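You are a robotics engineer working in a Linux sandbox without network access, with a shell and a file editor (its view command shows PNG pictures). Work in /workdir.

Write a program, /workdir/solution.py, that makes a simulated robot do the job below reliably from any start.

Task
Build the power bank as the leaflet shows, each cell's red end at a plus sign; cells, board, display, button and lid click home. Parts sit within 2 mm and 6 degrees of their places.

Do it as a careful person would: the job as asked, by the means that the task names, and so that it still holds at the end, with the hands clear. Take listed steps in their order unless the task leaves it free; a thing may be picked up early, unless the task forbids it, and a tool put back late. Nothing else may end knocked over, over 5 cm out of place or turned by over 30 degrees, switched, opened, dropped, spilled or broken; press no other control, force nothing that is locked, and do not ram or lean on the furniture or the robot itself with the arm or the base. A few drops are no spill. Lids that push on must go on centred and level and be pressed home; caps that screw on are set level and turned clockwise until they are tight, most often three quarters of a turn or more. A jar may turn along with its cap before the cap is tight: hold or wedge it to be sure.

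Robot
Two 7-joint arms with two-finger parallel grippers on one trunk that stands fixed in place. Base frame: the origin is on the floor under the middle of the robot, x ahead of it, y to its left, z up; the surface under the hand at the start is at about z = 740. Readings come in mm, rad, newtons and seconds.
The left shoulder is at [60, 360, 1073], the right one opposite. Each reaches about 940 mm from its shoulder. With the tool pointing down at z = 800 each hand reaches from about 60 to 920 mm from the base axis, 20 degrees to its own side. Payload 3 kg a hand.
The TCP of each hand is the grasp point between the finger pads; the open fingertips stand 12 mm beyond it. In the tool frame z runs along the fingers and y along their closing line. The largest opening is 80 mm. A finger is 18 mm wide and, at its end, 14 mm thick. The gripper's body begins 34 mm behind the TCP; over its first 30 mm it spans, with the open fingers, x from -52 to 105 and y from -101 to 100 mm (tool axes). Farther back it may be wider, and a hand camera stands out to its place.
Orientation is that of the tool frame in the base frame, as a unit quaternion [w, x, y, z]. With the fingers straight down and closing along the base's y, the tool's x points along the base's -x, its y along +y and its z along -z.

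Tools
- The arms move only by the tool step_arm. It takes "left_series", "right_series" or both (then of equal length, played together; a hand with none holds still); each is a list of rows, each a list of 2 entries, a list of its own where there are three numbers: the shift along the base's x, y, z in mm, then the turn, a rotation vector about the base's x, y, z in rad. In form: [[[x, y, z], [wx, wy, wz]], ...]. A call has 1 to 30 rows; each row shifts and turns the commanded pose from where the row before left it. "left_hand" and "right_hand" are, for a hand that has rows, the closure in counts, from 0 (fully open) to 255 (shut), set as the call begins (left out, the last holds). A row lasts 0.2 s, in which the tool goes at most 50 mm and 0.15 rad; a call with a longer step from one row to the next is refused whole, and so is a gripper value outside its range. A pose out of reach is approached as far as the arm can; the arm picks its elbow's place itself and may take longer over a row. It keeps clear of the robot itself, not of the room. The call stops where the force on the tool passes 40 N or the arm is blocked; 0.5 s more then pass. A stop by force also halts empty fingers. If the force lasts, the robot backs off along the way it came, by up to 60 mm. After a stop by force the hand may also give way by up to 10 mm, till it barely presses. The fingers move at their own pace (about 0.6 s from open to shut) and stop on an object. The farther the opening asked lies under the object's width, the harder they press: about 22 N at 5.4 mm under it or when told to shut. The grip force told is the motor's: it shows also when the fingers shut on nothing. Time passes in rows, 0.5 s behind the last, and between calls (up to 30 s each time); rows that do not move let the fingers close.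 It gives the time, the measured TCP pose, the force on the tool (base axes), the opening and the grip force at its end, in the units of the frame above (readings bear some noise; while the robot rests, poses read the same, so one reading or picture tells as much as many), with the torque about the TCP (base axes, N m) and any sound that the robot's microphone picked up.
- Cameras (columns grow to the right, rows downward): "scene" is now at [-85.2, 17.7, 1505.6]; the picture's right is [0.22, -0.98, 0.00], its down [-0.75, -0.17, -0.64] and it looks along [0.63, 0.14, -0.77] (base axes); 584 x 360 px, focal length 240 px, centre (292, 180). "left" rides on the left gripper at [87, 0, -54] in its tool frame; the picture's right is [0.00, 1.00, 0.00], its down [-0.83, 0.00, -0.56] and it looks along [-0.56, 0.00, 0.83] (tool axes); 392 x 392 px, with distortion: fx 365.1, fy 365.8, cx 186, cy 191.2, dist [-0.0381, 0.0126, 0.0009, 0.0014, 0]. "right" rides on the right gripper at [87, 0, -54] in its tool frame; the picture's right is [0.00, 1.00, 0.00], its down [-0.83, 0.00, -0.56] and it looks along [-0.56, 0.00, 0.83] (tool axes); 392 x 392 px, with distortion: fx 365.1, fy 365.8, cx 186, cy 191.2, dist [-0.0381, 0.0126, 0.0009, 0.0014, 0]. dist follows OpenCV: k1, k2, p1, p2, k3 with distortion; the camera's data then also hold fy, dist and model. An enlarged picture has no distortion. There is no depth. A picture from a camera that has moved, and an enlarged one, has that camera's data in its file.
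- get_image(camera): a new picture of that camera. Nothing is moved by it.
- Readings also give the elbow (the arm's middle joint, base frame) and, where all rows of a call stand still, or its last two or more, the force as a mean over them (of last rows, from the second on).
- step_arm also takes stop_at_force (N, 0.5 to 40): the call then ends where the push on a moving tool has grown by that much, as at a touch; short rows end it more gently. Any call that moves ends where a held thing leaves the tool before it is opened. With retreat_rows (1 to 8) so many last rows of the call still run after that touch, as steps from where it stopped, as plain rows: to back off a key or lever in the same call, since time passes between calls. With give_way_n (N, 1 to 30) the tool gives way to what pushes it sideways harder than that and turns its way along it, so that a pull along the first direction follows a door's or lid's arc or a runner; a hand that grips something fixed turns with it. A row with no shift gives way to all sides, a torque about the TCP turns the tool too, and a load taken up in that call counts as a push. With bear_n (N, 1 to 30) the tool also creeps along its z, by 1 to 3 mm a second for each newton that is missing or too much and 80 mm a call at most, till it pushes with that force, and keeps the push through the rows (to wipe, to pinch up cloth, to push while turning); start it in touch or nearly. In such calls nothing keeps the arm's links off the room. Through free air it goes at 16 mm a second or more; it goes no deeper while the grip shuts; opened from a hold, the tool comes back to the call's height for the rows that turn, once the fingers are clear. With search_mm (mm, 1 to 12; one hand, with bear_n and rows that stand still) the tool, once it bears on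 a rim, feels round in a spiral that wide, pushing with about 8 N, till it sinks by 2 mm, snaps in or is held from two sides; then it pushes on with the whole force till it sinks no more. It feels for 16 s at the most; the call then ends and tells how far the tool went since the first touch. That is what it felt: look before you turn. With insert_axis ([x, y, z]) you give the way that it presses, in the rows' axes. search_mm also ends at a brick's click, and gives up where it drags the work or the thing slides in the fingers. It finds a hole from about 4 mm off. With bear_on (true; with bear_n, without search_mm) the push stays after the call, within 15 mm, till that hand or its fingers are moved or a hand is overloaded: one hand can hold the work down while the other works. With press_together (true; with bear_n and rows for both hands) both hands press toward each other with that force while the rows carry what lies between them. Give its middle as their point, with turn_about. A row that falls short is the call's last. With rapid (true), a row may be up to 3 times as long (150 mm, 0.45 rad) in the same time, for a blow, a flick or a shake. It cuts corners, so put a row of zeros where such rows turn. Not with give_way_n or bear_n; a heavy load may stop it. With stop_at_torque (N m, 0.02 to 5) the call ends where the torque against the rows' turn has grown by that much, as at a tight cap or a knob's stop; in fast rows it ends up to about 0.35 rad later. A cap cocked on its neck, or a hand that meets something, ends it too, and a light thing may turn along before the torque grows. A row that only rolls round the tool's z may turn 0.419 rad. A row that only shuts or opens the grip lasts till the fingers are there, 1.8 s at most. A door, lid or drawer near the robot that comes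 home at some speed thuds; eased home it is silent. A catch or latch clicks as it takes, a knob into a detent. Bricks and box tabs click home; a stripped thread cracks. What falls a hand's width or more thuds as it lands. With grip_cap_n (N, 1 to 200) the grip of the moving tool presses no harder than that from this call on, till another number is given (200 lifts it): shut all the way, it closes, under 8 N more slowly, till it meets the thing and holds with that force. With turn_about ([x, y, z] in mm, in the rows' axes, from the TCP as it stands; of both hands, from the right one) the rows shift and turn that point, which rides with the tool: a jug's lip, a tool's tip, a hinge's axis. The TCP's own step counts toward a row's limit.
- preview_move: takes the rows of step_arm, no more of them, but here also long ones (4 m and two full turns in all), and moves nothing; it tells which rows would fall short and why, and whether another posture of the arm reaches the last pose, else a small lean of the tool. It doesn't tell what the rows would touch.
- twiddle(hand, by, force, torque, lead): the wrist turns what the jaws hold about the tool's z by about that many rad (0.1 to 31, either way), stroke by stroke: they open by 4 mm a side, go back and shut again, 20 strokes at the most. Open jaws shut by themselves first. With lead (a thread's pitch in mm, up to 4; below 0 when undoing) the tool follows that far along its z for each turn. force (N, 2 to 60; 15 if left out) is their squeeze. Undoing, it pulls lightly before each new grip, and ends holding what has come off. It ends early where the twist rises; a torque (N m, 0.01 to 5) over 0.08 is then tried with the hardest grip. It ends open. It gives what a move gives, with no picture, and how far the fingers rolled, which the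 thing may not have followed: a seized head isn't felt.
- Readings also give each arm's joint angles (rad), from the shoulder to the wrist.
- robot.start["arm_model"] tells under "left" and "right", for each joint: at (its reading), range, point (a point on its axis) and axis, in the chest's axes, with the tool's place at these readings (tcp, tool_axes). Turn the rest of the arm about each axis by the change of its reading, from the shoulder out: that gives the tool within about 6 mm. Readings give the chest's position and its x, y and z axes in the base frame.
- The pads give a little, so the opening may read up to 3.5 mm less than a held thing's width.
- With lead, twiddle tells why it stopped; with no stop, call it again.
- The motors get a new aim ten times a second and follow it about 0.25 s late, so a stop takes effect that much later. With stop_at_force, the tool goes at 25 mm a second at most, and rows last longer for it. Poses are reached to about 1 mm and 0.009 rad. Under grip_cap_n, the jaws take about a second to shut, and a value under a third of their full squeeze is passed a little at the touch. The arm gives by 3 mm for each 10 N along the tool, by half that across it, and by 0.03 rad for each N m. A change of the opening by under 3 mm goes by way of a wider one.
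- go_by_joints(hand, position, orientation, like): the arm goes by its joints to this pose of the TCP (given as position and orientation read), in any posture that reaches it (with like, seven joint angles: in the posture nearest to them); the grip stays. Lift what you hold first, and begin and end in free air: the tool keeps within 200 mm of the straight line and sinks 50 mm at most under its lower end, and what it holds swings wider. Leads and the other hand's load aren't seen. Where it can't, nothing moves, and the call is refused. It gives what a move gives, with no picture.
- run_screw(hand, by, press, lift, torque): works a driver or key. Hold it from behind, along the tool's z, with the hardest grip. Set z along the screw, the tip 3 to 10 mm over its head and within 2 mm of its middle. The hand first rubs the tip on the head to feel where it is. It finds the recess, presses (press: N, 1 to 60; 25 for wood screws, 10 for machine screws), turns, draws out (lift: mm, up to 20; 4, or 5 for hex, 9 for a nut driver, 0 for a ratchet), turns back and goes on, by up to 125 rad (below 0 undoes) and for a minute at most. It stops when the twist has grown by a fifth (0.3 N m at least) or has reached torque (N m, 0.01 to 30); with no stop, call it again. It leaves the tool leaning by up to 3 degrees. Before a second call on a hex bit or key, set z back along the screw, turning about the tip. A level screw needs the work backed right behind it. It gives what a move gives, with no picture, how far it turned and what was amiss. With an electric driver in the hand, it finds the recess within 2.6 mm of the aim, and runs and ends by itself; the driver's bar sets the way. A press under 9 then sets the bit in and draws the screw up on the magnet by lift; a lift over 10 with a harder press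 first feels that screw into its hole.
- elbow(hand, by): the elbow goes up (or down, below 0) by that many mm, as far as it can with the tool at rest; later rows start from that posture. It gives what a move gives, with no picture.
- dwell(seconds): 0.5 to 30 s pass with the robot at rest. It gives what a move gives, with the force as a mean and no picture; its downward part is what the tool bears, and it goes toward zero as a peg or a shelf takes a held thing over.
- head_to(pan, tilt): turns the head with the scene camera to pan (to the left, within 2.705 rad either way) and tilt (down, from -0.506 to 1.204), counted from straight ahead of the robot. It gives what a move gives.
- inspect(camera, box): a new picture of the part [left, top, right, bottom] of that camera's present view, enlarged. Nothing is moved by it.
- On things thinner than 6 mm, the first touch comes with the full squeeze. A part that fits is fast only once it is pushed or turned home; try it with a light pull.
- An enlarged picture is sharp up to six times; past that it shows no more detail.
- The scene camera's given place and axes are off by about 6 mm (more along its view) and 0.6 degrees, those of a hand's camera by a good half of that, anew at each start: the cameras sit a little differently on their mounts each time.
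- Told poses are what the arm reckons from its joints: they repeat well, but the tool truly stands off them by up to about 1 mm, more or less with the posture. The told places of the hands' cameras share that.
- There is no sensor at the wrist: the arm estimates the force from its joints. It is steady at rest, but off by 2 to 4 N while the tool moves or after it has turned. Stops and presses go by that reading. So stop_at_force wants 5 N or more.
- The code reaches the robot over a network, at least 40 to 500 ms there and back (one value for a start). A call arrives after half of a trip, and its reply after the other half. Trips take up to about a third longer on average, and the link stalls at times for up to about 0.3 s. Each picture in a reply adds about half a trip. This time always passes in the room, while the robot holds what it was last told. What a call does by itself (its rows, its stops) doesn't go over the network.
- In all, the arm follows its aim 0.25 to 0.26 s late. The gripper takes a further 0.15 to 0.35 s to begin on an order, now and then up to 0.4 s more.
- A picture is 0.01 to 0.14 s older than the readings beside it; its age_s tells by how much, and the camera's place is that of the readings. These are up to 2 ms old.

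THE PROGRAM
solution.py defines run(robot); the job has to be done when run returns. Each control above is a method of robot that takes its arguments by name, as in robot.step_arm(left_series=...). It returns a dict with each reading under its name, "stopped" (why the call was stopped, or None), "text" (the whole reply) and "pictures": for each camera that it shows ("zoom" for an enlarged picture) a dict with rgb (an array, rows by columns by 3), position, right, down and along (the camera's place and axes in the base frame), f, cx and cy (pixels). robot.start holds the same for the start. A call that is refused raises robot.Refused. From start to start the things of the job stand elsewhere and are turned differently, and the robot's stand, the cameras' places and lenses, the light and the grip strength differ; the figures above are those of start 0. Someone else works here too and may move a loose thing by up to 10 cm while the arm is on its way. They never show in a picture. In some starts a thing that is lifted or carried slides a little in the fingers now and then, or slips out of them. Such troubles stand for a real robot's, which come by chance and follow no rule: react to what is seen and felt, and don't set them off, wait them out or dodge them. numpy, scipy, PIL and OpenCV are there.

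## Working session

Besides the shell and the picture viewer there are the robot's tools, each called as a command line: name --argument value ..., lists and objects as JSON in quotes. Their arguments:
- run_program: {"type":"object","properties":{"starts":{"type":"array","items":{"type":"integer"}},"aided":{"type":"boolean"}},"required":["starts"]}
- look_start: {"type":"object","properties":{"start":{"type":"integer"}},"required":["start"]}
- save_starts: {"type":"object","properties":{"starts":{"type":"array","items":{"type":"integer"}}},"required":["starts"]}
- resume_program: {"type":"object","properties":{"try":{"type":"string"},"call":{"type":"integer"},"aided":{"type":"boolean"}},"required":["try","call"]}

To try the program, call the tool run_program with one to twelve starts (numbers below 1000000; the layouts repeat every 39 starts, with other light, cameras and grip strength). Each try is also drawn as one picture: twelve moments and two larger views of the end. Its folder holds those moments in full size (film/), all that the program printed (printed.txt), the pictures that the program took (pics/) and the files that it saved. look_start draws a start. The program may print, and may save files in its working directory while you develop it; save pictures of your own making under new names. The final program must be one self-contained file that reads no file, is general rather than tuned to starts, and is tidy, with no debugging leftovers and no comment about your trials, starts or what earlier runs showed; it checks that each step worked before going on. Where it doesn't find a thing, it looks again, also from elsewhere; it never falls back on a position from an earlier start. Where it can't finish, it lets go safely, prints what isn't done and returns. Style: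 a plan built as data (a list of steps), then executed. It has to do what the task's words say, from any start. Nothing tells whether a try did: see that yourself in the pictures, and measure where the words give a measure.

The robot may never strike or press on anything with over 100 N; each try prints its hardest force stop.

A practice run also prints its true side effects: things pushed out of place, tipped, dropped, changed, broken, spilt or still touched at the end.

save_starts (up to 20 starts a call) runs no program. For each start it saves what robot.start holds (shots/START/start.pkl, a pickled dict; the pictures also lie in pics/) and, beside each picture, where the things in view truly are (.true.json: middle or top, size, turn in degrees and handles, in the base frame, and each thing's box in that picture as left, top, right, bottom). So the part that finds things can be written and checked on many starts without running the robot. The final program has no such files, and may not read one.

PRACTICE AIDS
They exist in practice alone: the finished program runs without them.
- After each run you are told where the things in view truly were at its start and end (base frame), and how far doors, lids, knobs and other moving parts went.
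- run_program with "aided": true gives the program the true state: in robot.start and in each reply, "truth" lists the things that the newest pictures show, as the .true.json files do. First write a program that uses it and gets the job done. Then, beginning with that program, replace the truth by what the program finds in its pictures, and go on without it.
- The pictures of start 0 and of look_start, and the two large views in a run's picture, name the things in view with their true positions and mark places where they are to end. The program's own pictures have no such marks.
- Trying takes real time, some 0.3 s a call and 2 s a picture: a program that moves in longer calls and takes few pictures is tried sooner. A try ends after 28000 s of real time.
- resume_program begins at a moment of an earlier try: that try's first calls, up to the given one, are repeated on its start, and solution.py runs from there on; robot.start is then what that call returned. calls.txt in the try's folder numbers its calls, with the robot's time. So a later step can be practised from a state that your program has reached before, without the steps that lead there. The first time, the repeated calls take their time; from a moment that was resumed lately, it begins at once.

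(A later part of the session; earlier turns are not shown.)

```bash
cd /workdir; cat src/30_hand.py src/40_plan.py
```

```text
# ---------------------------------------------------------------- the hands

FINGERS_DOWN = np.diag([-1.0, 1.0, -1.0])
CAMERA_MOUNT = pose(np.array([[0, -0.82687, -0.56239], [1, 0, 0], [0, -0.56239, 0.82687]]), (86.5, 0, -53.1))
FINGERTIP = 12.0
WIDEST = 80.0
STILL = [[0.0, 0.0, 0.0], [0.0, 0.0, 0.0]]

FINGER_POINTS = np.r_[lattice([(-8.5, 8.5), (0, 14.3), (12, 12)], 2.5),
                      [(k * 9, y, z) for k, y, z in product(SIDES, np.linspace(0, 14.3, 7), (8, 2, -5))],
                      lattice([(-11, 11), (22, 22), (-30, -5.5)], 8)]
BODY_POINTS = np.r_[lattice([(-20, 20), (-101, 101), (-34, -34)], 13), lattice([(-20, 20), (-101, 101), (-100, -100)], 50),
                    lattice([(-52, -52), (-17, 17), (-84, -43)], 20), lattice([(-44, 44), (-44, 44), (-200, -105)], 90),
                    [(x, y, z) for x, z in ((94, -48), (111, -72), (92, -85), (75, -61)) for y in (-21, 0, 21)]]


def gripper_points(opening):
    """Points on the outside of the gripper, in the tool frame."""
    finger = FINGER_POINTS + [0, opening / 2, 0]
    return np.r_[finger, finger * [1, -1, 1], BODY_POINTS]


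def tool_pose(p, heading, lean=(0, 0, 0)):
    """The tool at p, fingers down; at heading 0 its camera is on the robot's side."""
    return pose(turn(lean) @ about_z(heading) @ FINGERS_DOWN, p)


def heading_and_lean(T):
    axis = np.cross(-UP, T[:3, 2])
    lean = unit(axis) * np.arctan2(np.linalg.norm(axis), -T[2, 2])
    return yaw_of(turn(-lean) @ T[:3, :3] @ FINGERS_DOWN), lean


class Hand:
    """One arm with its gripper and camera. Poses are in the frame in which its camera is told."""

    NEAREST, REACH, MOST_TWIST = 300.0, 795.0, 158.0

    def __init__(self, robot, name, heard):
        self.robot, self.name, self.heard = robot, name, heard
        self.side = 1 if name == "left" else -1
        self.shoulder = np.array([60.0, 360.0 * self.side, 1073.0])
        self.parking = np.array([640.0, 370.0 * self.side, 1220.0])
        self.reading = robot.start
        self.lens = robot.start["pictures"][name]
        self.offset = np.zeros(3)
        self.correction = None
        self.aim = self.T

    def read(self, what):
        return np.array(self.reading[f"{self.name}_{what}"], float)

    @property
    def T(self):
        w, x, y, z = self.read("orientation")
        return pose(Rotation.from_quat([x, y, z, w]).as_matrix(), self.read("position") + self.offset)

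    @property
    def opening(self):
        return float(self.read("gripper_width"))

    def bearing(self, p):
        return np.degrees(np.arctan2(p[1] - self.shoulder[1], p[0] - self.shoulder[0]))

    def span(self, p):
        return np.linalg.norm(p[:2] - self.shoulder[:2])

    def twist(self, T):
        """Degrees that the wrist is turned from the middle of its range at this pose."""
        return wrap(heading_and_lean(T)[0] - self.bearing(T[:3, 3]) + 45 * self.side)

    def strain(self, T):
        """How near this pose comes to the ends of the arm's reach, twist and lean; infinite beyond them."""
        span, ahead = self.span(T[:3, 3]), unit(T[:2, 3] - self.shoulder[:2])
        outward, sideways = T[:2, 2] @ ahead, T[:2, 2] @ [-ahead[1], ahead[0]]
        spare = min(self.REACH + min(outward * 140, outward * 255) - span, span - outward * 210 - self.NEAREST)
        twist, lean = abs(self.twist(T)) / self.MOST_TWIST, np.arccos(np.clip(-T[2, 2], -1, 1))
        return np.exp(-spare / 15) + twist ** 4 + 1.5 * lean + 20 * sideways ** 4 if spare > 0 and twist < 1 and lean < 0.92 else np.inf

    def play(self, rows, opening=None, **options):
        """Plays rows and returns whether they ran to their end."""
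        if opening is not None:
            options[f"{self.name}_hand"] = int(np.clip(round(255 * (1 - opening / WIDEST)), 0, 255))
        for start in range(0, len(rows), 30):
            self.reading = self.robot.step_arm(**{f"{self.name}_series": rows[start:start + 30]}, **options)
            self.heard.update(re.findall(r"\b(?:snap|pop)\b", self.reading["text"]))
            if self.reading["stopped"]:
                self.aim = self.T
                return False
        return True

    def rows_to(self, goal, start, stride, swing=7.0):
        """Rows along a straight line, the wrist turning the way that keeps it within its range."""
        (heading, lean), (goal_heading, goal_lean) = heading_and_lean(start), heading_and_lean(goal)
        roll = self.twist(goal) - self.twist(start) + self.bearing(goal[:3, 3]) - self.bearing(start[:3, 3])
        way = goal[:3, 3] - start[:3, 3]
        arc = abs(roll) + np.degrees(np.linalg.norm(goal_lean - lean))
        count = int(max(np.linalg.norm(way) / stride, arc / swing)) + 1
        weights = np.r_[0.5, np.ones(count - 1), 0.5] if count > 2 else np.ones(count)
        shares = np.r_[0, np.cumsum(weights)] / weights.sum()
        stops = [tool_pose(start[:3, 3] + s * way, heading + s * roll, lean + s * (goal_lean - lean)) for s in shares]
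        return [[(b[:3, 3] - a[:3, 3]).tolist(), rotvec(b[:3, :3] @ a[:3, :3].T).tolist()] for a, b in zip(stops, stops[1:])]

    def move(self, *goals, stride=40.0, rest=4, **options):
        """Goes through these poses and returns whether nothing stopped the arm."""
        rows = []
        for goal in goals:
            rows, self.aim = rows + self.rows_to(goal, self.aim, stride), goal
        if not self.play(rows + [STILL] * rest, **options):
            return False
        if rest >= 4 and "stop_at_force" not in options:
            miss = self.T[:3, 3] - self.aim[:3, 3]
            far = np.linalg.norm(miss) > 4 or angle_between(self.T, self.aim) > 2
            self.aim = self.T if far else shifted(self.aim, 0.3 * miss)
        return True

    def slide(self, to, **options):
        """Moves the TCP to this point and leaves the tool turned as it is."""
        return self.move(pose(self.aim[:3, :3], to), **options)

    def rise(self, by, **options):
        return self.slide(self.aim[:3, 3] + by * UP, **{"stride": 12.0, **options})

    def tuck_elbow(self):
        """The elbow wanders aside as the wrist turns. High over the table, this brings it back with the tool at rest."""
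        angles, position = self.read("joint angles"), self.read("position")
        if abs(angles[2]) > 0.2 and position[2] > TABLE + 110:
            like = angles + angles[2] * np.array([1, 0, -1, 0, 0.6, 0, 0])
            with suppress(self.robot.Refused):
                self.reading = self.robot.go_by_joints(hand=self.name, position=position.tolist(),
                                                       orientation=self.read("orientation").tolist(), like=like.tolist())
                self.aim = self.T

    def set_opening(self, opening):
        self.play([STILL] * 5, opening=opening)

    def look(self, points=None, border=0.0):
        """A picture from the hand's camera, enlarged to these points and a border in mm around them."""
        correction = np.eye(4) if self.correction is None else self.correction
        height, width = self.lens["rgb"].shape[:2]
        box = np.array([0, 0, width, height])
        if points is not None:
            q = apply(inverse(self.T @ CAMERA_MOUNT @ correction), points)
            q[:, 2] = np.maximum(q[:, 2], 30)
            pixels = np.array([self.lens["cx"], self.lens["cy"]]) + self.lens["f"] * q[:, :2] / q[:, 2:]
            pad = border * self.lens["f"] / q[:, 2:]
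            low, high = np.maximum((pixels - pad).min(0), 0), np.minimum((pixels + pad).max(0), box[2:])
            side = np.clip((high - low).max(), width / 6, min(width, height))
            corner = np.clip((low + high - side) / 2, 0, box[2:] - side)
            box = np.r_[corner, corner + side]
        picture = self.robot.inspect(camera=self.name, box=[int(round(v)) for v in box])["pictures"]["zoom"]
        view = View(picture, correction)
        view.tool = view.told @ inverse(CAMERA_MOUNT)
        view.hiders = [(finger_shape(self.opening), view.tool)]
        change = view.tool[:3, 3] - self.T[:3, 3]
        self.offset, self.aim = self.offset + change, shifted(self.aim, change)
        return view

    def calibrate(self):
        """Finds how the camera truly sits on its mount, from where it sees the fingers."""
        self.set_opening(30)
        view = self.look(apply(self.T, [(9, -30, -6), (9, 30, 12)]), 8)
        fingers, view.hiders = finger_shape(self.opening), []
        found = fit(fingers, view.tool, view, doubt(3.5, (0, 0, 0.3), view.tool))
        found = fit(fingers, found.T, view, doubt(0.7, (0, 0, 0.3), view.tool))
        if found.support > 0.5:
            self.correction = inverse(view.told) @ view.tool @ inverse(found.T) @ view.T
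        self.set_opening(WIDEST)
# ---------------------------------------------------------------- the parts, and the plan

ACROSS, ALONG, ROUND = (0, 180), (90, 270), range(0, 360, 30)
LEANS = (-28, -20, -10, 0, 10, 20, 28)


class Grip(NamedTuple):
    G: np.ndarray           # the tool's pose in the part's frame
    width: float
    cost: float


def grips(points, headings, width, leans=(0,), cost=0.0, lying=np.eye(4)):
    """Grips on a part that lies so, with the fingers' lowest edge at these points and the tool leaning about its closing line."""
    found = []
    for point, heading, lean in product(points, headings, np.radians(leans)):
        R = about_z(heading) @ FINGERS_DOWN @ turn([0, lean, 0])
        pad = np.add(point, (4 * np.cos(lean) + 8.5 * abs(np.sin(lean))) * UP)
        found.append(Grip(inverse(lying) @ pose(R, pad - 8 * R[:, 2]), width, cost))
    return found


class Rest:
    """A way for a part to lie, upright or toppled about its y: its looks, and the grips that move it or tip it back."""

    def __init__(self, shape, degrees, moving=()):
        self.degrees, self.T = degrees, shape.lying(degrees)
        self.pattern = Pattern(shape, self.T)
        self.extent = deep, wide, high = np.ptp(apply(self.T, shape.corners()), axis=0)
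        self.moving, self.hooks = moving, []
        for heading, lean in product(range(0, 360, 90), (0, -15, -28)):
            behind = about_z(heading)[:, 0]
            gap = abs(behind) @ self.extent / 2 + 13 - 20 * np.tan(np.radians(lean))
            self.hooks += grips([gap * behind + min(3, high / 3) * UP], (heading,), 0.0, (lean,), lying=self.T)
        if degrees:
            low = max(0.6, high - 9)
            self.moving = [grip for headings, width in ((ACROSS, wide), (ALONG, deep))
                           for grip in grips([(0, 0, low)], headings, width, LEANS, lying=self.T)]
            self.tipping = grips([(max(deep / 2 - 4.9, 0), 0, low)], (0,), wide, (15, 30, 40, 50), lying=self.T)
            topples_at = np.degrees(np.arctan2(high, deep))
            self.tipped = [(shape.lying(degrees - 90 + share * topples_at), 6 * share) for share in (0, 0.2, 0.4, 0.55)]

    def under(self, T):
        """The place and yaw on the table of a part that lies so at this pose."""
        frame = T @ inverse(self.T)
        return np.array([*frame[:2, 3], TABLE, yaw_of(frame)])


class Kind:
    """A kind of part: its shape, the turns that leave it alike, the grips that set it in, and the ways it can lie."""

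    def __init__(self, name, shape, turns, setting, moving, topples=(), round_about=None):
        self.name, self.shape, self.setting, self.round_about = name, shape, setting, round_about
        self.turns = [flat(0, 0, 0, degrees) for degrees in turns]
        self.rests = [Rest(shape, 0, [*setting, *moving]), *(Rest(shape, degrees) for degrees in topples)]
        self.size = self.rests[0].pattern.size

    def middle(self, T):
        return apply(T, self.shape.middle())

    def corners(self, T):
        return apply(T, self.shape.corners())

    def rest(self, T):
        return max(self.rests, key=lambda rest: T[2, :3] @ rest.T[2, :3])

    def overlap(self, A, B):
        return np.linalg.norm(self.middle(A) - self.middle(B)) < np.clip(0.25 * self.size, 16, 40)

    def tidy(self, T):
        """The same place, a round cell rolled so that its y is level."""
        if self.round_about != 0:
            return T
        across = unit(np.cross(UP, T[:3, 0]))
        return pose(np.c_[T[:3, 0], across, np.cross(T[:3, 0], across)], T[:3, 3])

    def degrees_between(self, A, B):
        """How far two poses of this part are turned apart, of all turns that show."""
        if self.round_about is None:
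            return min(angle_between(A, B @ turned) for turned in self.turns)
        return np.degrees(np.arccos(np.clip(A[:3, self.round_about] @ B[:3, self.round_about], -1, 1)))

    def base(self, T):
        """The height of what a part at this pose lies on."""
        return self.middle(T)[2] - self.rest(T).extent[2] / 2

    def laid(self, T, eye, rest, level, yaw=0.0):
        """The pose in this rest and on this level that lies on the same line of sight."""
        middle, half = self.middle(T), rest.extent[2] / 2
        centre = middle + (eye - middle) * (level + half - middle[2]) / (eye - middle)[2]
        return flat(*centre[:2], level, self.rest(T).under(T)[3] + yaw) @ rest.T

    def ways_to_lie(self, T, eye):
        """Poses in all its rests that look much like this one from the eye."""
        return [self.laid(T, eye, rest, self.base(T), yaw) for rest in self.rests
                for yaw in range(0, 360, 30 if self.round_about == 2 and rest.degrees == 90 else 180)]

    def grounded(self, T, eye):
        """One picture tells little of depth: a part that seems sunk into the table, or toppled and just over it, lies on it."""
        rest = self.rest(T)
        lies_on_table = self.base(T) < TABLE + (6 if rest.degrees else 0) and T[2, :3] @ rest.T[2, :3] > 0.98
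        return self.laid(T, eye, rest, TABLE) if lies_on_table else T


def plate(name, shape, topples):
    return Kind(name, shape, (0, 180), grips([(0, 0, 10.5)], ACROSS, 40.6),
                grips([(0, 0, 10.5)], ACROSS, 40.6, LEANS) + grips([(0, 0, 10.5)], ALONG, 4.4, LEANS, 1), topples)


CASE = Kind("case", case_shape(), (0,), [], grips([(x, 0, 2.0) for x in (-15, -45, 30)], ACROSS, 48.6, LEANS)
            + grips([(x, k * CHANNEL, 7.5) for x in (54.8, -84) for k in SIDES], ALONG, 2.0, LEANS, 4))
BRIDGE = plate("contact bridge", bridge_shape(), (90,))
TORCH = plate("torch plate", torch_shape(), (90,))
PORT = plate("port plate", port_shape(), (90, 180))
CELL = Kind("cell", cell_shape(), (0,), grips([(0, 0, 3.5)], ALONG, 65.0) + grips([(0, 0, 5.0)], ALONG, 65.0, cost=8),
            grips([(x, 0, -4.5) for x in (-20, 0, 20)], ACROSS, 18.3, LEANS, 0.5) + grips([(0, 0, -1.0)], ALONG, 65.0, LEANS), round_about=0)
BOARD = Kind("charging board", board_shape(), (0,), grips([(-3.6, 0.5, 5.8)], ACROSS, 35.0),
             grips([(-3.6, 0.5, 3.0)], ACROSS, 35.0, LEANS) + grips([(0.4, 6, 3.0)], ALONG, 25.0, LEANS, 0.5))
DISPLAY = Kind("display", display_shape(), (0, 180), grips([(0, 0, 2.0)], ACROSS, 21.0) + grips([(0, 0, 3.0)], ACROSS, 21.0, cost=8),
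               grips([(0, 0, 1.5)], ACROSS, 21.0, LEANS) + grips([(0, 0, 1.5)], ALONG, 13.9, LEANS, 0.5), (90, 180))
BUTTON = Kind("button", button_shape(), range(0, 360, 90), grips([(0, 0, 5.0)], ROUND, 10.4),
              grips([(0, 0, 3.0)], ROUND, 10.4, LEANS), (90, 180), round_about=2)
LID = Kind("lid", lid_shape(), (0,), grips([(55, 0, 5.0)], (180,), 48.3) + grips([(-55, 0, 5.0)], (0,), 48.3, cost=0.5),
           grips([(x, 0, 3.0) for x in (-55, 0, 55)], ACROSS, 48.3, LEANS, 0.5))
KINDS = (CASE, LID, CELL, PORT, BOARD, BRIDGE, TORCH, DISPLAY, BUTTON)


class Step(NamedTuple):
    title: str
    kind: Kind
    home: tuple             # the part's place in the case's frame
    rests: float            # how far over that place it comes to rest before it is pressed
    presses: list           # where on the part the shut fingers press it home
    forces: tuple           # newtons for each try at that; 0 is for creeping down only till it clicks
    clicks: bool = True
    peek: float = 0.0       # how far a long part is held aside, for the camera to see the case under it

    def homes(self):
        return [pose(p=self.home) @ turned for turned in self.kind.turns]


FIRM, LIGHT, GENTLE = (14, 25), (7,), (0, 18)
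ON_CELL = [(0, 0, CELL_RADIUS)]
BOARD_EDGE = (85, 0, 12.7)
PLAN = [
    Step("contact bridge", BRIDGE, (-14.6, 0, 1.8), 0, [(0, 0, 16.15)], LIGHT, clicks=False),
    Step("first far cell", CELL, (-49.7, CHANNEL, 10.75), 5.5, ON_CELL, FIRM),
    Step("second far cell", CELL, (-49.7, -CHANNEL, 10.75), 5.5, ON_CELL, FIRM),
    Step("first near cell", CELL, (20.7, CHANNEL, 10.75), 5.5, ON_CELL, FIRM),
    Step("second near cell", CELL, (20.7, -CHANNEL, 10.75), 5.5, ON_CELL, FIRM),
    Step("charging board", BOARD, (69.8, 0, 6.05), 1, [(SOCKET[0], 8, 11.1)], FIRM),
    Step("display", DISPLAY, (66.35, 6.0, 15.3), 1, [(0, 0, 5.0)], GENTLE),
    Step("button", BUTTON, (66.35, SWITCH[1], 15.35), 1, [(0, 0, 9.7)], GENTLE),
    Step("torch plate", TORCH, (-88, 0, 1.8), 0, [(0, 0, 18.05)], LIGHT, clicks=False),
    Step("port plate", PORT, (88, 0, 1.8), 0, [(0, 0, 18.05)], LIGHT, clicks=False),
    Step("lid", LID, (0, 0, 10.6), 0, [(0, 0, 13.5), (45, 0, 13.5), (-60, 0, 13.5)], FIRM, peek=30.0),
]
```

```bash
cd /workdir; cat src/50_scene.py
```

```text
# ---------------------------------------------------------------- what is known of the table

class Choice(NamedTuple):
    """A way to take a part and where to bring it."""
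    cost: float
    hand: Hand
    grip: Grip
    opening: float
    goal: np.ndarray


NO_WAY = Choice(np.inf, None, None, 0.0, None)


class Offset(NamedTuple):
    """How a part lies off its place: mm beside and over it, and degrees turned."""
    beside: float
    over: float
    turned: float
    support: float

    def within(self, beside, over, turned):
        return self.support > 0.4 and self.beside < beside and self.over < over and self.turned < turned


class Scene:
    """Where the case and the loose parts were seen, what the case holds, and what a hand can do there."""

    def __init__(self, hands):
        self.hands = hands
        self.bench = None
        self.case = None
        self.assembly = CASE.shape
        self.loose = Counter([CASE, *(step.kind for step in PLAN)])
        self.seen = {kind: [] for kind in KINDS}
        self.seated = []
        self.failed = []
        self.upset = set()

    def shape_of(self, kind):
        return self.assembly if kind is CASE else kind.shape

    def seat(self, step):
        self.assembly = self.assembly.with_part(step.kind.shape, pose(p=step.home))
        self.seated.append(step)
        self.loose[step.kind] -= 1
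        self.forget(step.kind, self.case @ pose(p=step.home))
        self.failed = []
        self.upset.discard(step.kind)

    def near_mat(self, T):
        return self.bench.at(self.bench.vicinity, T[None, :3, 3])[0] > 0

    def sightings(self, kind, view):
        """Where a wide view shows a loose part of this kind: upright, or in any rest once such a part may have toppled."""
        count = self.loose[kind]
        patterns = [Pattern(self.assembly, np.eye(4))] if kind is CASE else [rest.pattern for rest in kind.rests]
        found = [s for pattern in patterns[:None if kind in self.upset else 1] if count for s in pattern.find(view, self.bench, count + 2)]
        found = [s if self.near_mat(s.T) else Fit(s.T, 0.55 * s.support) for s in found]
        return [s for s in found if s.support > 0.3]

    def note(self, view):
        """Takes over what a wide view shows, in place of what was seen there before."""
        self.bench.note(view)
        for kind in KINDS:
            new = self.sightings(kind, view)
            old = [s for s in self.seen[kind] if not view.shows(kind.corners(s.T))]
            self.seen[kind] = []
            for sighting in sorted(new + old, key=lambda s: -s.support):
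                if not any(kind.overlap(sighting.T, s.T) for s in self.seen[kind]):
                    self.seen[kind].append(sighting)
            if kind in (CASE, CELL, PORT):
                for sighting in sorted(new, key=lambda s: -s.support)[:self.loose[kind]]:
                    if sighting.support > 0.5:
                        strike_out(view, self.shape_of(kind), sighting.T)
            if kind is CASE and self.case is not None:
                strike_out(view, self.assembly, self.case)

    def forget(self, kind, T):
        self.seen[kind] = [s for s in self.seen[kind] if not kind.overlap(s.T, T)]

    def on_case(self, kind, T):
        """Whether a loose part at this pose lies in or on the case."""
        return self.case is not None and (np.abs(apply(inverse(self.case), kind.middle(T))[:2]) < (95, 25)).all()

    def hiders(self, kind, T):
        return [(self.assembly, self.case)] if kind is not CASE and self.on_case(kind, T) else []

    def surroundings(self, step):
        """Corners of the stretch of the case that a step's part goes into."""
        half = max(np.ptp(step.kind.shape.corners()[:, 0]) / 2 + 8, 25)
        xs = np.clip(step.home[0] + np.array([-half, half]), -92, 92)
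        return apply(self.case, list(product(xs, (-25, 25), (0, 20))))

    def things(self, but, at):
        """Shapes and poses of all that lies about, without the part of this kind at this pose."""
        found = [] if but is CASE or self.case is None else [(self.assembly, self.case)]
        for kind in KINDS[1:]:
            others = [s for s in self.seen[kind] if kind is not but or not kind.overlap(s.T, at)]
            found += [(kind.shape, s.T) for s in others[:self.loose[kind] - (kind is but)] if s.support > 0.4]
        return found

    def crowding(self, T, opening, things):
        """A cost for how near the gripper comes to things on its way down to this pose; infinite for table and wall."""
        points, body = apply(T, gripper_points(opening)), apply(T, BODY_POINTS)
        if points[:, 2].min() < TABLE + 0.3 or self.bench.wall_gap(points).min() < 8:
            return np.inf
        if (self.bench.at(self.bench.bare, body[body[:, 2] < TABLE + 14]) < 1).any():
            return 30.0
        low = points[points[:, 2] < TABLE + 45]
        for margin, cost in ((0.3, 30.0), (2.5, 4.0), (5.0, 1.0)):
            if any(covers(shape, place, low, margin) for shape, place in things):
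                return cost
        return 0.0

    def effort(self, hand, T, opening, things):
        """A cost for bringing this hand's tool to this pose."""
        strain = hand.strain(T)
        if strain == np.inf:
            return strain
        again = sum(6 if h is hand and angle_between(T, F) < 12 else 3 for h, F in self.failed
                    if np.linalg.norm((T - F)[:2, 3]) < 9 and abs(T[:3, 1] @ F[:3, 1]) > 0.97)
        return strain + again + self.crowding(T, opening, things)

    def takings(self, kind, T, some_grips, P):
        """The ways to take the part that now lies at P, where it lies at T, with one of these grips; the cheapest first."""
        things, found = self.things(kind, P), []
        room = self.bench.room([], [kind.corners(P)]) if kind in self.upset and kind.base(T) < TABLE + 2 else None
        for grip, (spare, cost) in product(some_grips, ((13, 0), (7, 1.5))):
            opening = min(grip.width + spare, WIDEST)
            points = apply(T @ grip.G, gripper_points(opening))
            if room is not None:
                cost += max(0, 7 - self.bench.at(room, points[points[:, 2] < TABLE + 12]).min(initial=7))
            if not covers(self.shape_of(kind), T, points, 0.3):
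                found += [Choice(cost + grip.cost + self.effort(hand, T @ grip.G, opening, things), hand, grip, opening, None)
                          for hand in self.hands]
        return sorted((c for c in found if c.cost < np.inf), key=lambda c: c.cost)

    def cheapest(self, takings, goals, things):
        """The best of these takings with the best of these goals, each of which comes with a cost."""
        best = NO_WAY
        for taking, (goal, cost) in product(takings, goals):
            if taking.cost + cost < best.cost:
                cost += taking.cost + self.effort(taking.hand, goal @ taking.grip.G, taking.grip.width + 6, things)
                best = min(best, taking._replace(cost=cost, goal=goal), key=lambda c: c.cost)
        return best

    def direct(self, step, T, P):
        """The best way to take the part that now lies at P straight to its place in the case, from where it lies at T."""
        goals = [(self.case @ home, 0) for home in step.homes()]
        things = [thing for thing in self.things(step.kind, P) if thing[0] is not self.assembly]
        return self.cheapest(self.takings(step.kind, T, step.kind.setting, P), goals, things)

    def offset(self, step, found):
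        """How a part that was seen lies off this step's place."""
        kind, part, home = step.kind, inverse(self.case) @ found.T, step.homes()[0]
        shift = kind.middle(part) - kind.middle(home)
        return Offset(np.linalg.norm(shift[:2]), shift[2], kind.degrees_between(part, home), found.support)

    def awkwardness(self, kind, places, P):
        """What it costs to have the part that now lies at P at each of these places, and the room round it there."""
        half = kind.rest(P).extent / 2
        ground = spread_out(lattice([(-half[0], half[0]), (-half[1], half[1]), (0, 0)], 17), places)
        taken = [apply(T, shape.corners()) for shape, T in self.things(kind, P)]
        room = self.bench.at(self.bench.room(taken, [kind.corners(P)] * (kind in (CASE, LID))), ground).min(1)
        ends = spread_out(np.outer(SIDES, [half[0], 0, 0]), places)
        beyond = np.array([np.linalg.norm(ends[..., :2] - h.shoulder[:2], axis=2).max(1) - h.REACH + 20 for h in self.hands])
        cost = np.clip(beyond / 5 + 1, 0, 4).sum(0) + np.clip(beyond.min(0) / 2, 0, None)
        cost += np.clip(115 - self.bench.wall_gap(ends).min(1), 0, None) / 3 + np.clip(26 - room, 0, None) / 5
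        return cost, room

    def spots(self, kind, P, count):
        """Some handy places on the bare mat for the part at P, as poses with their costs."""
        places = np.array(list(product(np.arange(self.bench.front + 20, 800, 14), np.arange(-300, 400, 14), [TABLE], range(0, 180, 15))))
        cost, room = self.awkwardness(kind, places, P)
        places, cost = places[room > 6], (cost + np.linalg.norm(places[:, :2] - P[:2, 3], axis=1) / 300)[room > 6]
        rest = kind.rest(P)
        goals = [(places[k] + [0, 0, 0, half], cost[k]) for k in apart(places, -cost, count, 40, 40) for half in (0, 180)]
        return [(flat(*place) @ rest.T, cost + abs(wrap(place[3] - rest.under(P)[3])) / 180) for place, cost in goals]

    def unhandiness(self, kind, T, P):
        return self.awkwardness(kind, kind.rest(T).under(T)[None], P)[0][0]

    def move(self, kind, P, goals):
        return self.cheapest(self.takings(kind, P, kind.rest(P).moving, P), goals, self.things(kind, P))

    def case_move(self, now):
        """The best way to a place where the case is handier for both hands than it is now."""
        return self.move(CASE, self.case, [(T, cost) for T, cost in self.spots(CASE, self.case, 10) if cost < now - 0.5])

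    def pull(self, kind, P):
        """The best way to draw a part that no grip can take toward the robot."""
        things, now, found = self.things(kind, P), self.unhandiness(kind, P, P), [NO_WAY]
        for hand, hook in product(self.hands, kind.rest(P).hooks):
            tool = P @ hook.G
            way = unit(tool[:3, 0] * [1, 1, 0])
            goal = shifted(P, 40 * way)
            if way[0] < -0.5 and (then := self.unhandiness(kind, goal, P)) < now - 0.5:
                cost = hook.cost + self.effort(hand, tool, 0, things) + then / 4 + 4 * (1 + way[0])
                found.append(Choice(cost, hand, hook, 0.0, goal))
        return min(found, key=lambda c: c.cost)

    def tip(self, kind, T, P):
        """The best way to tip the toppled part that now lies at P toward upright, where it lies at T."""
        rest = kind.rest(T)
        goals = [(flat(*rest.under(T)) @ tipped, cost) for tipped, cost in rest.tipped]
        return self.cheapest(self.takings(kind, T, rest.tipping, P), goals, self.things(kind, P))

    def detour(self, step, P):
        """The best way to bring the part at P nearer to going straight into the case: tipped up, or laid elsewhere."""
        kind = step.kind
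        if kind.rest(P).degrees == 0:
            return self.move(kind, P, [(T, cost + self.direct(step, T, P).cost) for T, cost in self.spots(kind, P, 10)])
        ways = [self.move(kind, P, [(T, 3 + cost + self.tip(kind, T, P).cost) for T, cost in self.spots(kind, P, 80)])]
        if kind.base(P) < TABLE + 2 and self.near_mat(P):
            ways.append(self.tip(kind, P, P))
        return min(ways, key=lambda c: c.cost)

    def resting_places(self, hand, held):
        """Where a held part can be set down: where it lay, unless that was on the case, or on the bare mat."""
        kind, things = held.kind, self.things(held.kind, held.origin)
        goals = [(T, cost + self.effort(hand, T @ held.grip.G, held.grip.width + 6, things)) for T, cost in self.spots(kind, held.origin, 6)]
        free = [T for T, cost in sorted(goals, key=lambda goal: goal[1]) if cost < np.inf]
        return free[:3] if self.on_case(kind, held.origin) else [held.origin, *free[:2]]

    def release_height(self, step, tool, width):
        """The least height over its place at which a part can be let go, the fingers clear of the case."""
        points = apply(tool, np.r_[gripper_points(width), gripper_points(width + 7)])
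        heights = max(step.rests, 1) + np.arange(0, 6, 0.25)
        return next((h for h in heights if not covers(self.assembly, self.case, points + h * UP, 0.9)), None)


def covers(shape, T, points, margin):
    """Whether any of these points lies within or under a thing, grown by the margin."""
    points = apply(inverse(T), points)
    points = points[(np.abs(points - shape.middle()) < np.ptp(shape.corners(), axis=0) / 2 + 15).all(1)]
    return len(points) > 0 and shape.hides(points, 1e5 * T[2, :3], margin).any()
```

```bash
cd /workdir; cat src/60_builder.py
```

```text
# ---------------------------------------------------------------- doing the work

class Mishap(Exception):
    """Something went otherwise than planned; the builder looks again and tries anew."""


class Held(NamedTuple):
    kind: Kind
    grip: Grip
    origin: np.ndarray
    inside: np.ndarray      # the part's pose in the tool frame


class Builder:
    ASIDES = (0, 0, 30, -30, 0, 55, -55, 30, -30)
    CARRY = TABLE + 36.0
    HOVER = 28.0
    STATIONS = {"right": [(x, -60) for x in (390, 545, 700)] + [(x, -290) for x in (700, 545, 390)],
                "left": [(x, 170) for x in (390, 545, 700)] + [(x, 400) for x in (700, 545, 390)]}

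    def __init__(self, robot):
        self.heard = set()
        self.hands = [Hand(robot, name, self.heard) for name in ("right", "left")]
        self.hand = self.hands[1]
        self.scene = Scene(self.hands)
        self.held = None
        self.aside = 0.0
        self.popped = False
        self.left_as_found = False

    # ---- moving

    def travel(self, goal, **options):
        """Up, across and down to the goal, keeping away from the leaflets."""
        hand, bench = self.hand, self.scene.bench
        outline = gripper_points(WIDEST)
        if self.held:
            outline = np.r_[outline, self.held.kind.corners(self.held.inside)]
        ends = [shifted(T, max(0, self.CARRY - apply(T, outline)[:, 2].min()) * UP) for T in (hand.aim, goal)]
        way = [ends[0], ends[1], goal]
        if bench:
            radius = np.linalg.norm(outline[:, :2], axis=1).max()
            limit = bench.nearest_foot(ends[0][1, 3], ends[1][1, 3], radius) - radius
            if angle_between(*ends) > 8 or distance(*ends) > 150:
                way[1:1] = [shifted(T, [min(0, limit - T[0, 3]), 0, 0]) for T in ends]
        way = [b for a, b in zip([hand.aim] + way, way) if distance(a, b) > 0.1 or angle_between(a, b) > 0.1]
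        if not hand.move(*way, **options):
            raise Mishap(f"the {hand.name} hand stopped on its way: {hand.reading['stopped']}")
        if options.get("rest", 4) and (distance(hand.T, goal) > 6 or angle_between(hand.T, goal) > 4):
            self.scene.failed.append((hand, goal))
            raise Mishap(f"the {hand.name} hand falls short")

    def park(self):
        self.travel(tool_pose(self.hand.parking, 0), opening=WIDEST)
        self.hand.tuck_elbow()

    def use(self, hand):
        if hand is not self.hand:
            self.park()
            self.hand = hand

    # ---- looking

    def survey(self, heading=0.0):
        """Looks over the whole table with both hands."""
        views = []
        for hand in sorted(self.hands, key=lambda h: h is self.hand):
            self.use(hand)
            for x, y in self.STATIONS[hand.name]:
                if not hand.move(tool_pose((x, y, 937), heading), opening=WIDEST):
                    raise Mishap("the arm was stopped while looking round")
                if hand.correction is None:
                    hand.calibrate()
                views.append(read_colours(hand.look()))
        self.scene.bench = Bench(views)
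        self.scene.seen = {kind: [] for kind in KINDS}
        for view in views:
            self.scene.note(view)

    def overlook(self, point, aside=0.0):
        """Brings a camera over this point, a hand's length away, and notes what lies there."""
        self.use(min(self.hands, key=lambda h: h.span(point) - 80 * (h is self.hand and h.span(point) < 780)))
        hand = self.hand
        heading = 0.6 * hand.bearing(point) + aside
        place = np.r_[point[:2], TABLE + 140] - about_z(heading) @ [45, 0, 0]
        place[:2] -= unit(place[:2] - hand.shoulder[:2]) * (hand.span(place) - np.clip(hand.span(place), hand.NEAREST + 25, hand.REACH - 25))
        place[0] = min(place[0], self.scene.bench.nearest_foot(place[1], place[1], 110) - 45)
        self.travel(tool_pose(place, heading), opening=WIDEST)
        hand.tuck_elbow()
        view = read_colours(hand.look())
        self.scene.note(view)
        return view

    def confirm(self, kind, sighting):
        """The exact pose of a sighting, if an enlarged picture shows that kind's edges there."""
        scene, guess = self.scene, sighting.T
        view = self.hand.look(kind.corners(guess), 9)
        shape, others = scene.shape_of(kind), scene.hiders(kind, guess)

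        def settle(T, tilt):
            found = fit(shape, T, view, view.doubt(T, 1.5 + 0.012 * kind.size, 7, (tilt, tilt, min(250 / kind.size, 7))), others)
            return fit(shape, kind.tidy(found.T), view, view.doubt(found.T, 0.7, 3, (tilt / 2, tilt / 2, 2)), others)

        tilts = [(0.5, 0), (4, 0.07)] + [(12, 0.12)] * (kind in scene.upset)
        unclear = kind in (CASE, LID) or len(kind.rests) > 1 and kind in scene.upset
        fits = [max(((settle(T, tilt), cost) for tilt, cost in tilts), key=lambda f: f[0].support - f[1])[0]
                for T in (kind.ways_to_lie(guess, view.eye) if unclear else [guess])]
        sure = [f for f in fits if f.support > 0.45 and f.support * sighting.support > 0.25]
        if sure:
            return Fit(kind.grounded(kind.tidy(max(sure, key=lambda f: f.evidence).T), view.eye), sighting.support)
        return None

    def locate(self, kind, cost=lambda T: 0):
        """Finds a part of this kind, a cheap one if there are several; looks round anew and from other sides if need be."""
        scene = self.scene
        for again, aside in enumerate((self.aside, 35, -35)):
            if again:
                scene.upset.add(kind)
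                self.survey(aside / 2)
            dismissed = []
            for _ in range(4):
                sightings = [s for s in scene.seen[kind] if all(distance(s.T, T) > 20 for T in dismissed)]
                if not sightings:
                    break
                guess = max(sightings, key=lambda s: min(s.support, 0.7) - 0.01 * cost(s.T))
                wide = self.overlook(kind.middle(guess.T), aside)
                near = [s for s in scene.seen[kind] if wide.shows(kind.corners(s.T))]
                for sighting in sorted(near, key=lambda s: distance(s.T, guess.T) / 100 - s.support)[:2]:
                    found = self.confirm(kind, sighting)
                    scene.forget(kind, sighting.T)
                    if found:
                        scene.seen[kind].insert(0, found)
                        return found.T
                    dismissed.append(sighting.T)
                if not near:
                    dismissed.append(guess.T)
        raise Mishap(f"no {kind.name} is to be seen")

    def see_case(self, view, others=()):
        """Takes the case's pose anew from a close view; returns whether it shows there."""
        scene, fits = self.scene, []
        for size in (1.5, 4.5):
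            if not fits or fits[0].support < 0.48:
                fits.append(fit(scene.assembly, scene.case, view, doubt((size, size, 1.2), (0.1, 0.1, 0.6 * size)), others))
        found = max(fits, key=lambda f: f.support - 0.01 * distance(f.T, scene.case))
        shows = found.support > 0.28 and found.evidence > 15
        if shows:
            scene.case = found.T
        return shows

    def hover(self, tools, look_at):
        """Brings the handier empty hand to one of these poses in the case's frame, and looks at these points there."""
        scene = self.scene
        hand, tool = min(product(self.hands, [scene.case @ T for T in tools]), key=lambda way: scene.effort(*way, 50, []))
        self.use(hand)
        self.travel(tool, opening=50)
        return hand.look(look_at, 8)

    def see_held(self, view):
        """Takes the held part's pose in the fingers anew from a close view."""
        kind, guess = self.held.kind, view.tool @ self.held.inside
        unsure = doubt((1.2, 0.3, 1.2), (0.7, min(6.0, 300 / kind.size), 0.7), view.tool)
        found = max((fit(kind.shape, guess, view, unsure * size) for size in (1, 3)), key=lambda f: f.support - 0.02 * distance(f.T, guess))
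        if found.support < 0.33 and found.evidence < 0:
            raise Mishap(f"the {kind.name} does not show between the fingers")
        self.held = self.held._replace(inside=inverse(view.tool) @ kind.tidy(found.T))
        return found.T

    # ---- handling

    def pick(self, kind, P, choice):
        """Looks at the part once more from close by, takes it and lifts it."""
        self.use(choice.hand)
        hand, grip, shape = self.hand, choice.grip, self.scene.shape_of(kind)
        if self.scene.bench.left - P[1, 3] < 250:
            self.travel(shifted(P @ grip.G, 115 * UP), opening=choice.opening)
            hand.tuck_elbow()
        self.travel(shifted(P @ grip.G, 30 * UP), opening=choice.opening)
        view = hand.look(kind.corners(P), 8)
        unsure = doubt((1.5, 1.5, 2), (1.5, 2.5 if kind.size < 100 else 1, min(2, 100 / kind.size)), P)
        found = max((fit(shape, P, view, unsure * size, self.scene.hiders(kind, P)) for size in (1, 2.5)), key=lambda f: f.support)
        if found.support < 0.48:
            raise Mishap(f"the {kind.name} is not where it was")
        P = kind.grounded(found.T, view.eye) if kind.rest(P).degrees else kind.tidy(found.T)
        tool = P @ grip.G
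        self.scene.failed.append((hand, tool))
        hand.move(shifted(tool, 22 * UP), stride=10, rest=1)
        if not hand.move(tool, stride=4, stop_at_force=9) and distance(hand.T, tool) > 2:
            hand.rise(30)
            raise Mishap(f"the fingers met something on their way to the {kind.name}")
        hand.set_opening(0)
        if not -4.5 < hand.opening - grip.width < 2.5:
            hand.set_opening(choice.opening)
            hand.rise(30)
            raise Mishap(f"the fingers did not close on the {kind.name} as they should")
        self.scene.failed.pop()
        self.scene.forget(kind, P)
        self.held = Held(kind, grip, P, inverse(hand.T) @ P)
        self.left_as_found = False
        hand.rise(20, stride=8, rest=0)
        self.heard.clear()

    def carry(self, goal):
        """Brings the held part to this pose."""
        self.travel(goal @ inverse(self.held.inside), stride=30)
        if self.hand.opening < 0.5 * self.held.grip.width - 1.2:
            raise Mishap(f"the {self.held.kind.name} left the fingers")

    def lower(self, goal):
        """Lowers the held part to this pose without turning it; returns the height that it stopped short by."""
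        hand, kind = self.hand, self.held.kind
        end = kind.middle(goal) - (hand.T @ self.held.inside)[:3, :3] @ kind.shape.middle() - hand.T[:3, :3] @ self.held.inside[:3, 3]
        if hand.slide(end + 8 * UP, stride=3, rest=2, stop_at_force=7):
            hand.slide(end, stride=1.5, stop_at_force=7)
        return hand.T[2, 3] - end[2]

    def let_go(self, place):
        self.hand.set_opening(min(self.held.grip.width + 6, WIDEST))
        self.scene.seen[self.held.kind].insert(0, Fit(place, 1.0))
        self.held = None
        self.hand.rise(28)

    def put_down(self, goal):
        """Sets the held part on the table at this pose."""
        self.carry(shifted(goal, 25 * UP))
        self.lower(goal)
        self.let_go(goal)

    def pull(self, kind, P, choice):
        """Sets the shut fingers behind a part and draws it along the table."""
        if choice.cost == np.inf:
            raise Mishap(f"no hand can reach the {kind.name}")
        self.use(choice.hand)
        hand, tool = self.hand, P @ choice.grip.G
        self.travel(shifted(tool, 25 * UP), opening=0)
        if hand.move(tool, stride=3, stop_at_force=7):
            hand.move(choice.goal @ choice.grip.G, stride=3, stop_at_force=9)
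            hand.slide(hand.aim[:3, 3] + 4 * unit(P[:3, 3] - choice.goal[:3, 3]), rest=1)
        else:
            self.scene.failed.append((hand, tool))
        hand.rise(30)

    def align(self, step, goal_in_case, beyond):
        """Holds the part over its place, as the camera shows both."""
        hand, scene, kind = self.hand, self.scene, step.kind
        lift = self.HOVER - kind.corners(goal_in_case)[:, 2].min()
        for _ in range(3):
            hover = shifted(scene.case @ goal_in_case, lift * UP)
            aside = -step.peek * (hover @ inverse(self.held.inside))[:3, 0]
            self.carry(shifted(hover, aside))
            view = hand.look(np.r_[kind.corners(hand.T @ self.held.inside), scene.surroundings(step)], 12)
            part = self.see_held(view)
            if not self.see_case(view, [(kind.shape, part)]):
                scene.case = None
                raise Mishap("the case is not where it was")
            wanted = shifted(scene.case @ goal_in_case, lift * UP)
            if distance(shifted(wanted, aside), part) < 3 and angle_between(wanted, part) < 3:
                break
        hand.move(shifted(wanted, -beyond * hand.aim[:3, 0]) @ inverse(self.held.inside), stride=8)

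    def set_in(self, step, goal_in_case):
        """Lowers the held part into its place and lets it go; tries a little before and beyond it where it lands on a rim."""
        hand, scene = self.hand, self.scene
        for beyond in (0, 0, 0.8, -0.8):
            self.align(step, goal_in_case, beyond)
            goal = scene.case @ goal_in_case
            height = scene.release_height(step, goal @ inverse(self.held.inside), self.held.grip.width)
            if height is None:
                break
            if self.lower(shifted(goal, height * UP - beyond * hand.aim[:3, 0])) < 1.5 or "snap" in self.heard:
                return self.let_go(goal)
            hand.rise(15)
        scene.failed.append((hand, hand.aim))
        raise Mishap(f"the {step.kind.name} does not go into its place")

    def offset_of(self, step, height):
        """How the part lies off its place, as a close picture shows it."""
        scene, kind = self.scene, step.kind
        view = self.hand.look(scene.surroundings(step), 8)
        guess = shifted(scene.case @ step.homes()[0], height * UP)
        found = fit(kind.shape, guess, view, doubt((1, 1, 1.5), min(3, 200 / kind.size)), [(scene.assembly, scene.case)])
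        self.see_case(view, [(kind.shape, found.T)])
        return scene.offset(step, found)

    def press(self, points, force):
        """Presses on these points of the case's frame with shut fingers, and comes back."""
        hand, start = self.hand, self.hand.aim
        hand.set_opening(0)
        for end in apply(self.scene.case, points) + FINGERTIP * UP:
            hand.slide(end + 11 * UP, stride=15, rest=1)
            if force:
                hand.slide(end - (4 + 0.3 * force) * UP, stride=1.5, stop_at_force=force)
            elif hand.slide(end + 4 * UP, stride=1.5, stop_at_force=6):
                for height in np.arange(3.5, -6, -0.5):
                    if "snap" not in self.heard:
                        hand.slide(end + height * UP, rest=2)
            hand.slide(end + 14 * UP, stride=8, rest=0)
        hand.move(start, stride=10, opening=50)
        self.popped |= "pop" in self.heard

    def finish(self, step):
        """Presses the part home, till it has clicked if it is one that clicks, and sees that it sits in its place."""
        name = step.kind.name
        offset = self.offset_of(step, step.rests)
        if "snap" not in self.heard and not offset.within(3, step.rests + 4, 12):
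            raise Mishap(f"the {name} lies askew")
        if step.clicks or not offset.within(1.8, 1.5, 5):
            for force in step.forces:
                self.press(np.add(step.presses, step.home), force)
                if "snap" in self.heard:
                    break
            offset = self.offset_of(step, 0)
        if step.clicks and "snap" not in self.heard:
            raise Mishap(f"the {name} does not click home")
        if not (offset.within(3, 4, 6) or offset.support < 0.6 if step.clicks else offset.within(1.8, 1.8, 5.5)):
            raise Mishap(f"the {name} does not sit in its place")

    def refasten(self):
        """Presses on the charging board's edge, since a push on what sits on the board can pop it loose."""
        scene = self.scene
        tools = [tool_pose(np.add(BOARD_EDGE, 48 * UP), heading) for heading in ACROSS]
        if not self.see_case(self.hover(tools, apply(scene.case, lattice([(40, 92), (-25, 25), (0, 20)], 60)))):
            scene.case = None
            raise Mishap("the case is not where it was")
        self.heard.clear()
        self.popped = False
        self.press([BOARD_EDGE], 12)

    # ---- the plan

    def shift(self, kind, P, choice):
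        """Brings a part elsewhere on the table as chosen, or else pulls it nearer."""
        if choice.cost < np.inf:
            self.pick(kind, P, choice)
            self.put_down(choice.goal)
        else:
            self.pull(kind, P, self.scene.pull(kind, P))

    def settle_case(self):
        """Finds the case and, if it lies awkwardly, moves it to where the hands can work on it."""
        scene = self.scene
        for _ in range(4):
            scene.case = self.locate(CASE)
            propped = apply(scene.case, CASE.shape.corners()[::2])[:, 2].max() > TABLE + 4
            now = scene.unhandiness(CASE, scene.case, scene.case) + 8 * propped
            choice = scene.case_move(now) if now > 2.5 else NO_WAY
            if choice.cost > 25 and now < 15:
                return
            P, scene.case = scene.case, None
            self.shift(CASE, P, choice)
        raise Mishap("the case cannot be brought within reach")

    def lies_in_place(self, step, P):
        """Whether the part at P has come to lie in its place already; a hand then stands over it."""
        scene = self.scene
        if self.left_as_found and "snap" not in self.heard or not scene.offset(step, Fit(P, 1)).within(7, step.rests + 9, 15):
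            return False
        tools = [shifted(home @ grip.G, 32 * UP) for home in step.homes() for grip in step.kind.setting]
        self.see_case(self.hover(tools, scene.surroundings(step)), [(step.kind.shape, P)])
        self.left_as_found = "snap" in self.heard or self.offset_of(step, step.rests).within(2.5, step.rests + 3, 8)
        return self.left_as_found

    def place(self, step):
        """Finds a part for this step and sets it into its place; moves it or stands it up first where need be."""
        scene, kind = self.scene, step.kind
        for _ in range(7):
            P = self.locate(kind, lambda T: -9 if scene.on_case(kind, T) else min(scene.direct(step, T, T).cost, 9))
            if self.lies_in_place(step, P):
                return
            direct = scene.direct(step, P, P)
            detour = scene.detour(step, P) if direct.cost > 9 else NO_WAY
            if direct.cost < detour.cost + 9:
                self.pick(kind, P, direct)
                return self.set_in(step, inverse(scene.case) @ direct.goal)
            self.shift(kind, P, detour)
        raise Mishap(f"no hand can bring the {kind.name} to the case")

    def do(self, step):
        """One try at what is left to do of a step."""
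        scene = self.scene
        if scene.bench is None:
            self.survey()
        if scene.case is None:
            self.settle_case()
        if step not in scene.seated:
            self.place(step)
            self.finish(step)
            scene.seat(step)
            self.heard.clear()
        if self.popped and step.forces is GENTLE:
            self.refasten()

    def recover(self):
        """Frees the hand after a mishap. What it still holds is set down; what it has lost is looked for."""
        hand, held = self.hand, self.held
        self.scene.upset.add(held.kind)
        hand.play([STILL] * 3)
        for goal in self.scene.resting_places(hand, held):
            if hand.opening > 1.5:
                with suppress(Mishap):
                    return self.put_down(goal)
        if hand.opening > 1.5:
            hand.slide(np.r_[hand.aim[:2, 3], TABLE + FINGERTIP + 2], stride=4, stop_at_force=7)
        last = hand.T @ held.inside
        self.let_go(last)
        with suppress(Mishap):
            self.overlook(held.kind.middle(last))

    def carry_out(self, step):
        """Tries a step several times, looking from another side each time; returns whether it is done."""
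        for tries, self.aside in enumerate(self.ASIDES, 1):
            try:
                self.do(step)
                return True
            except (Mishap, self.hand.robot.Refused) as mishap:
                print(f"{step.title}: {mishap}")
                self.scene.upset.add(step.kind)
                if self.held:
                    self.recover()
                self.hand.tuck_elbow()
                if tries % 4 == 0:
                    self.scene.bench = None
        return False

    def build(self):
        """Works through the plan and clears the hands; returns the steps that are not done."""
        done = len(list(takewhile(self.carry_out, PLAN)))
        with suppress(Mishap):
            self.park()
        return PLAN[done:]


def run(robot):
    left = Builder(robot).build()
    print("Not done: " + ", ".join(step.title for step in left) if left else "The power bank is built.")
```

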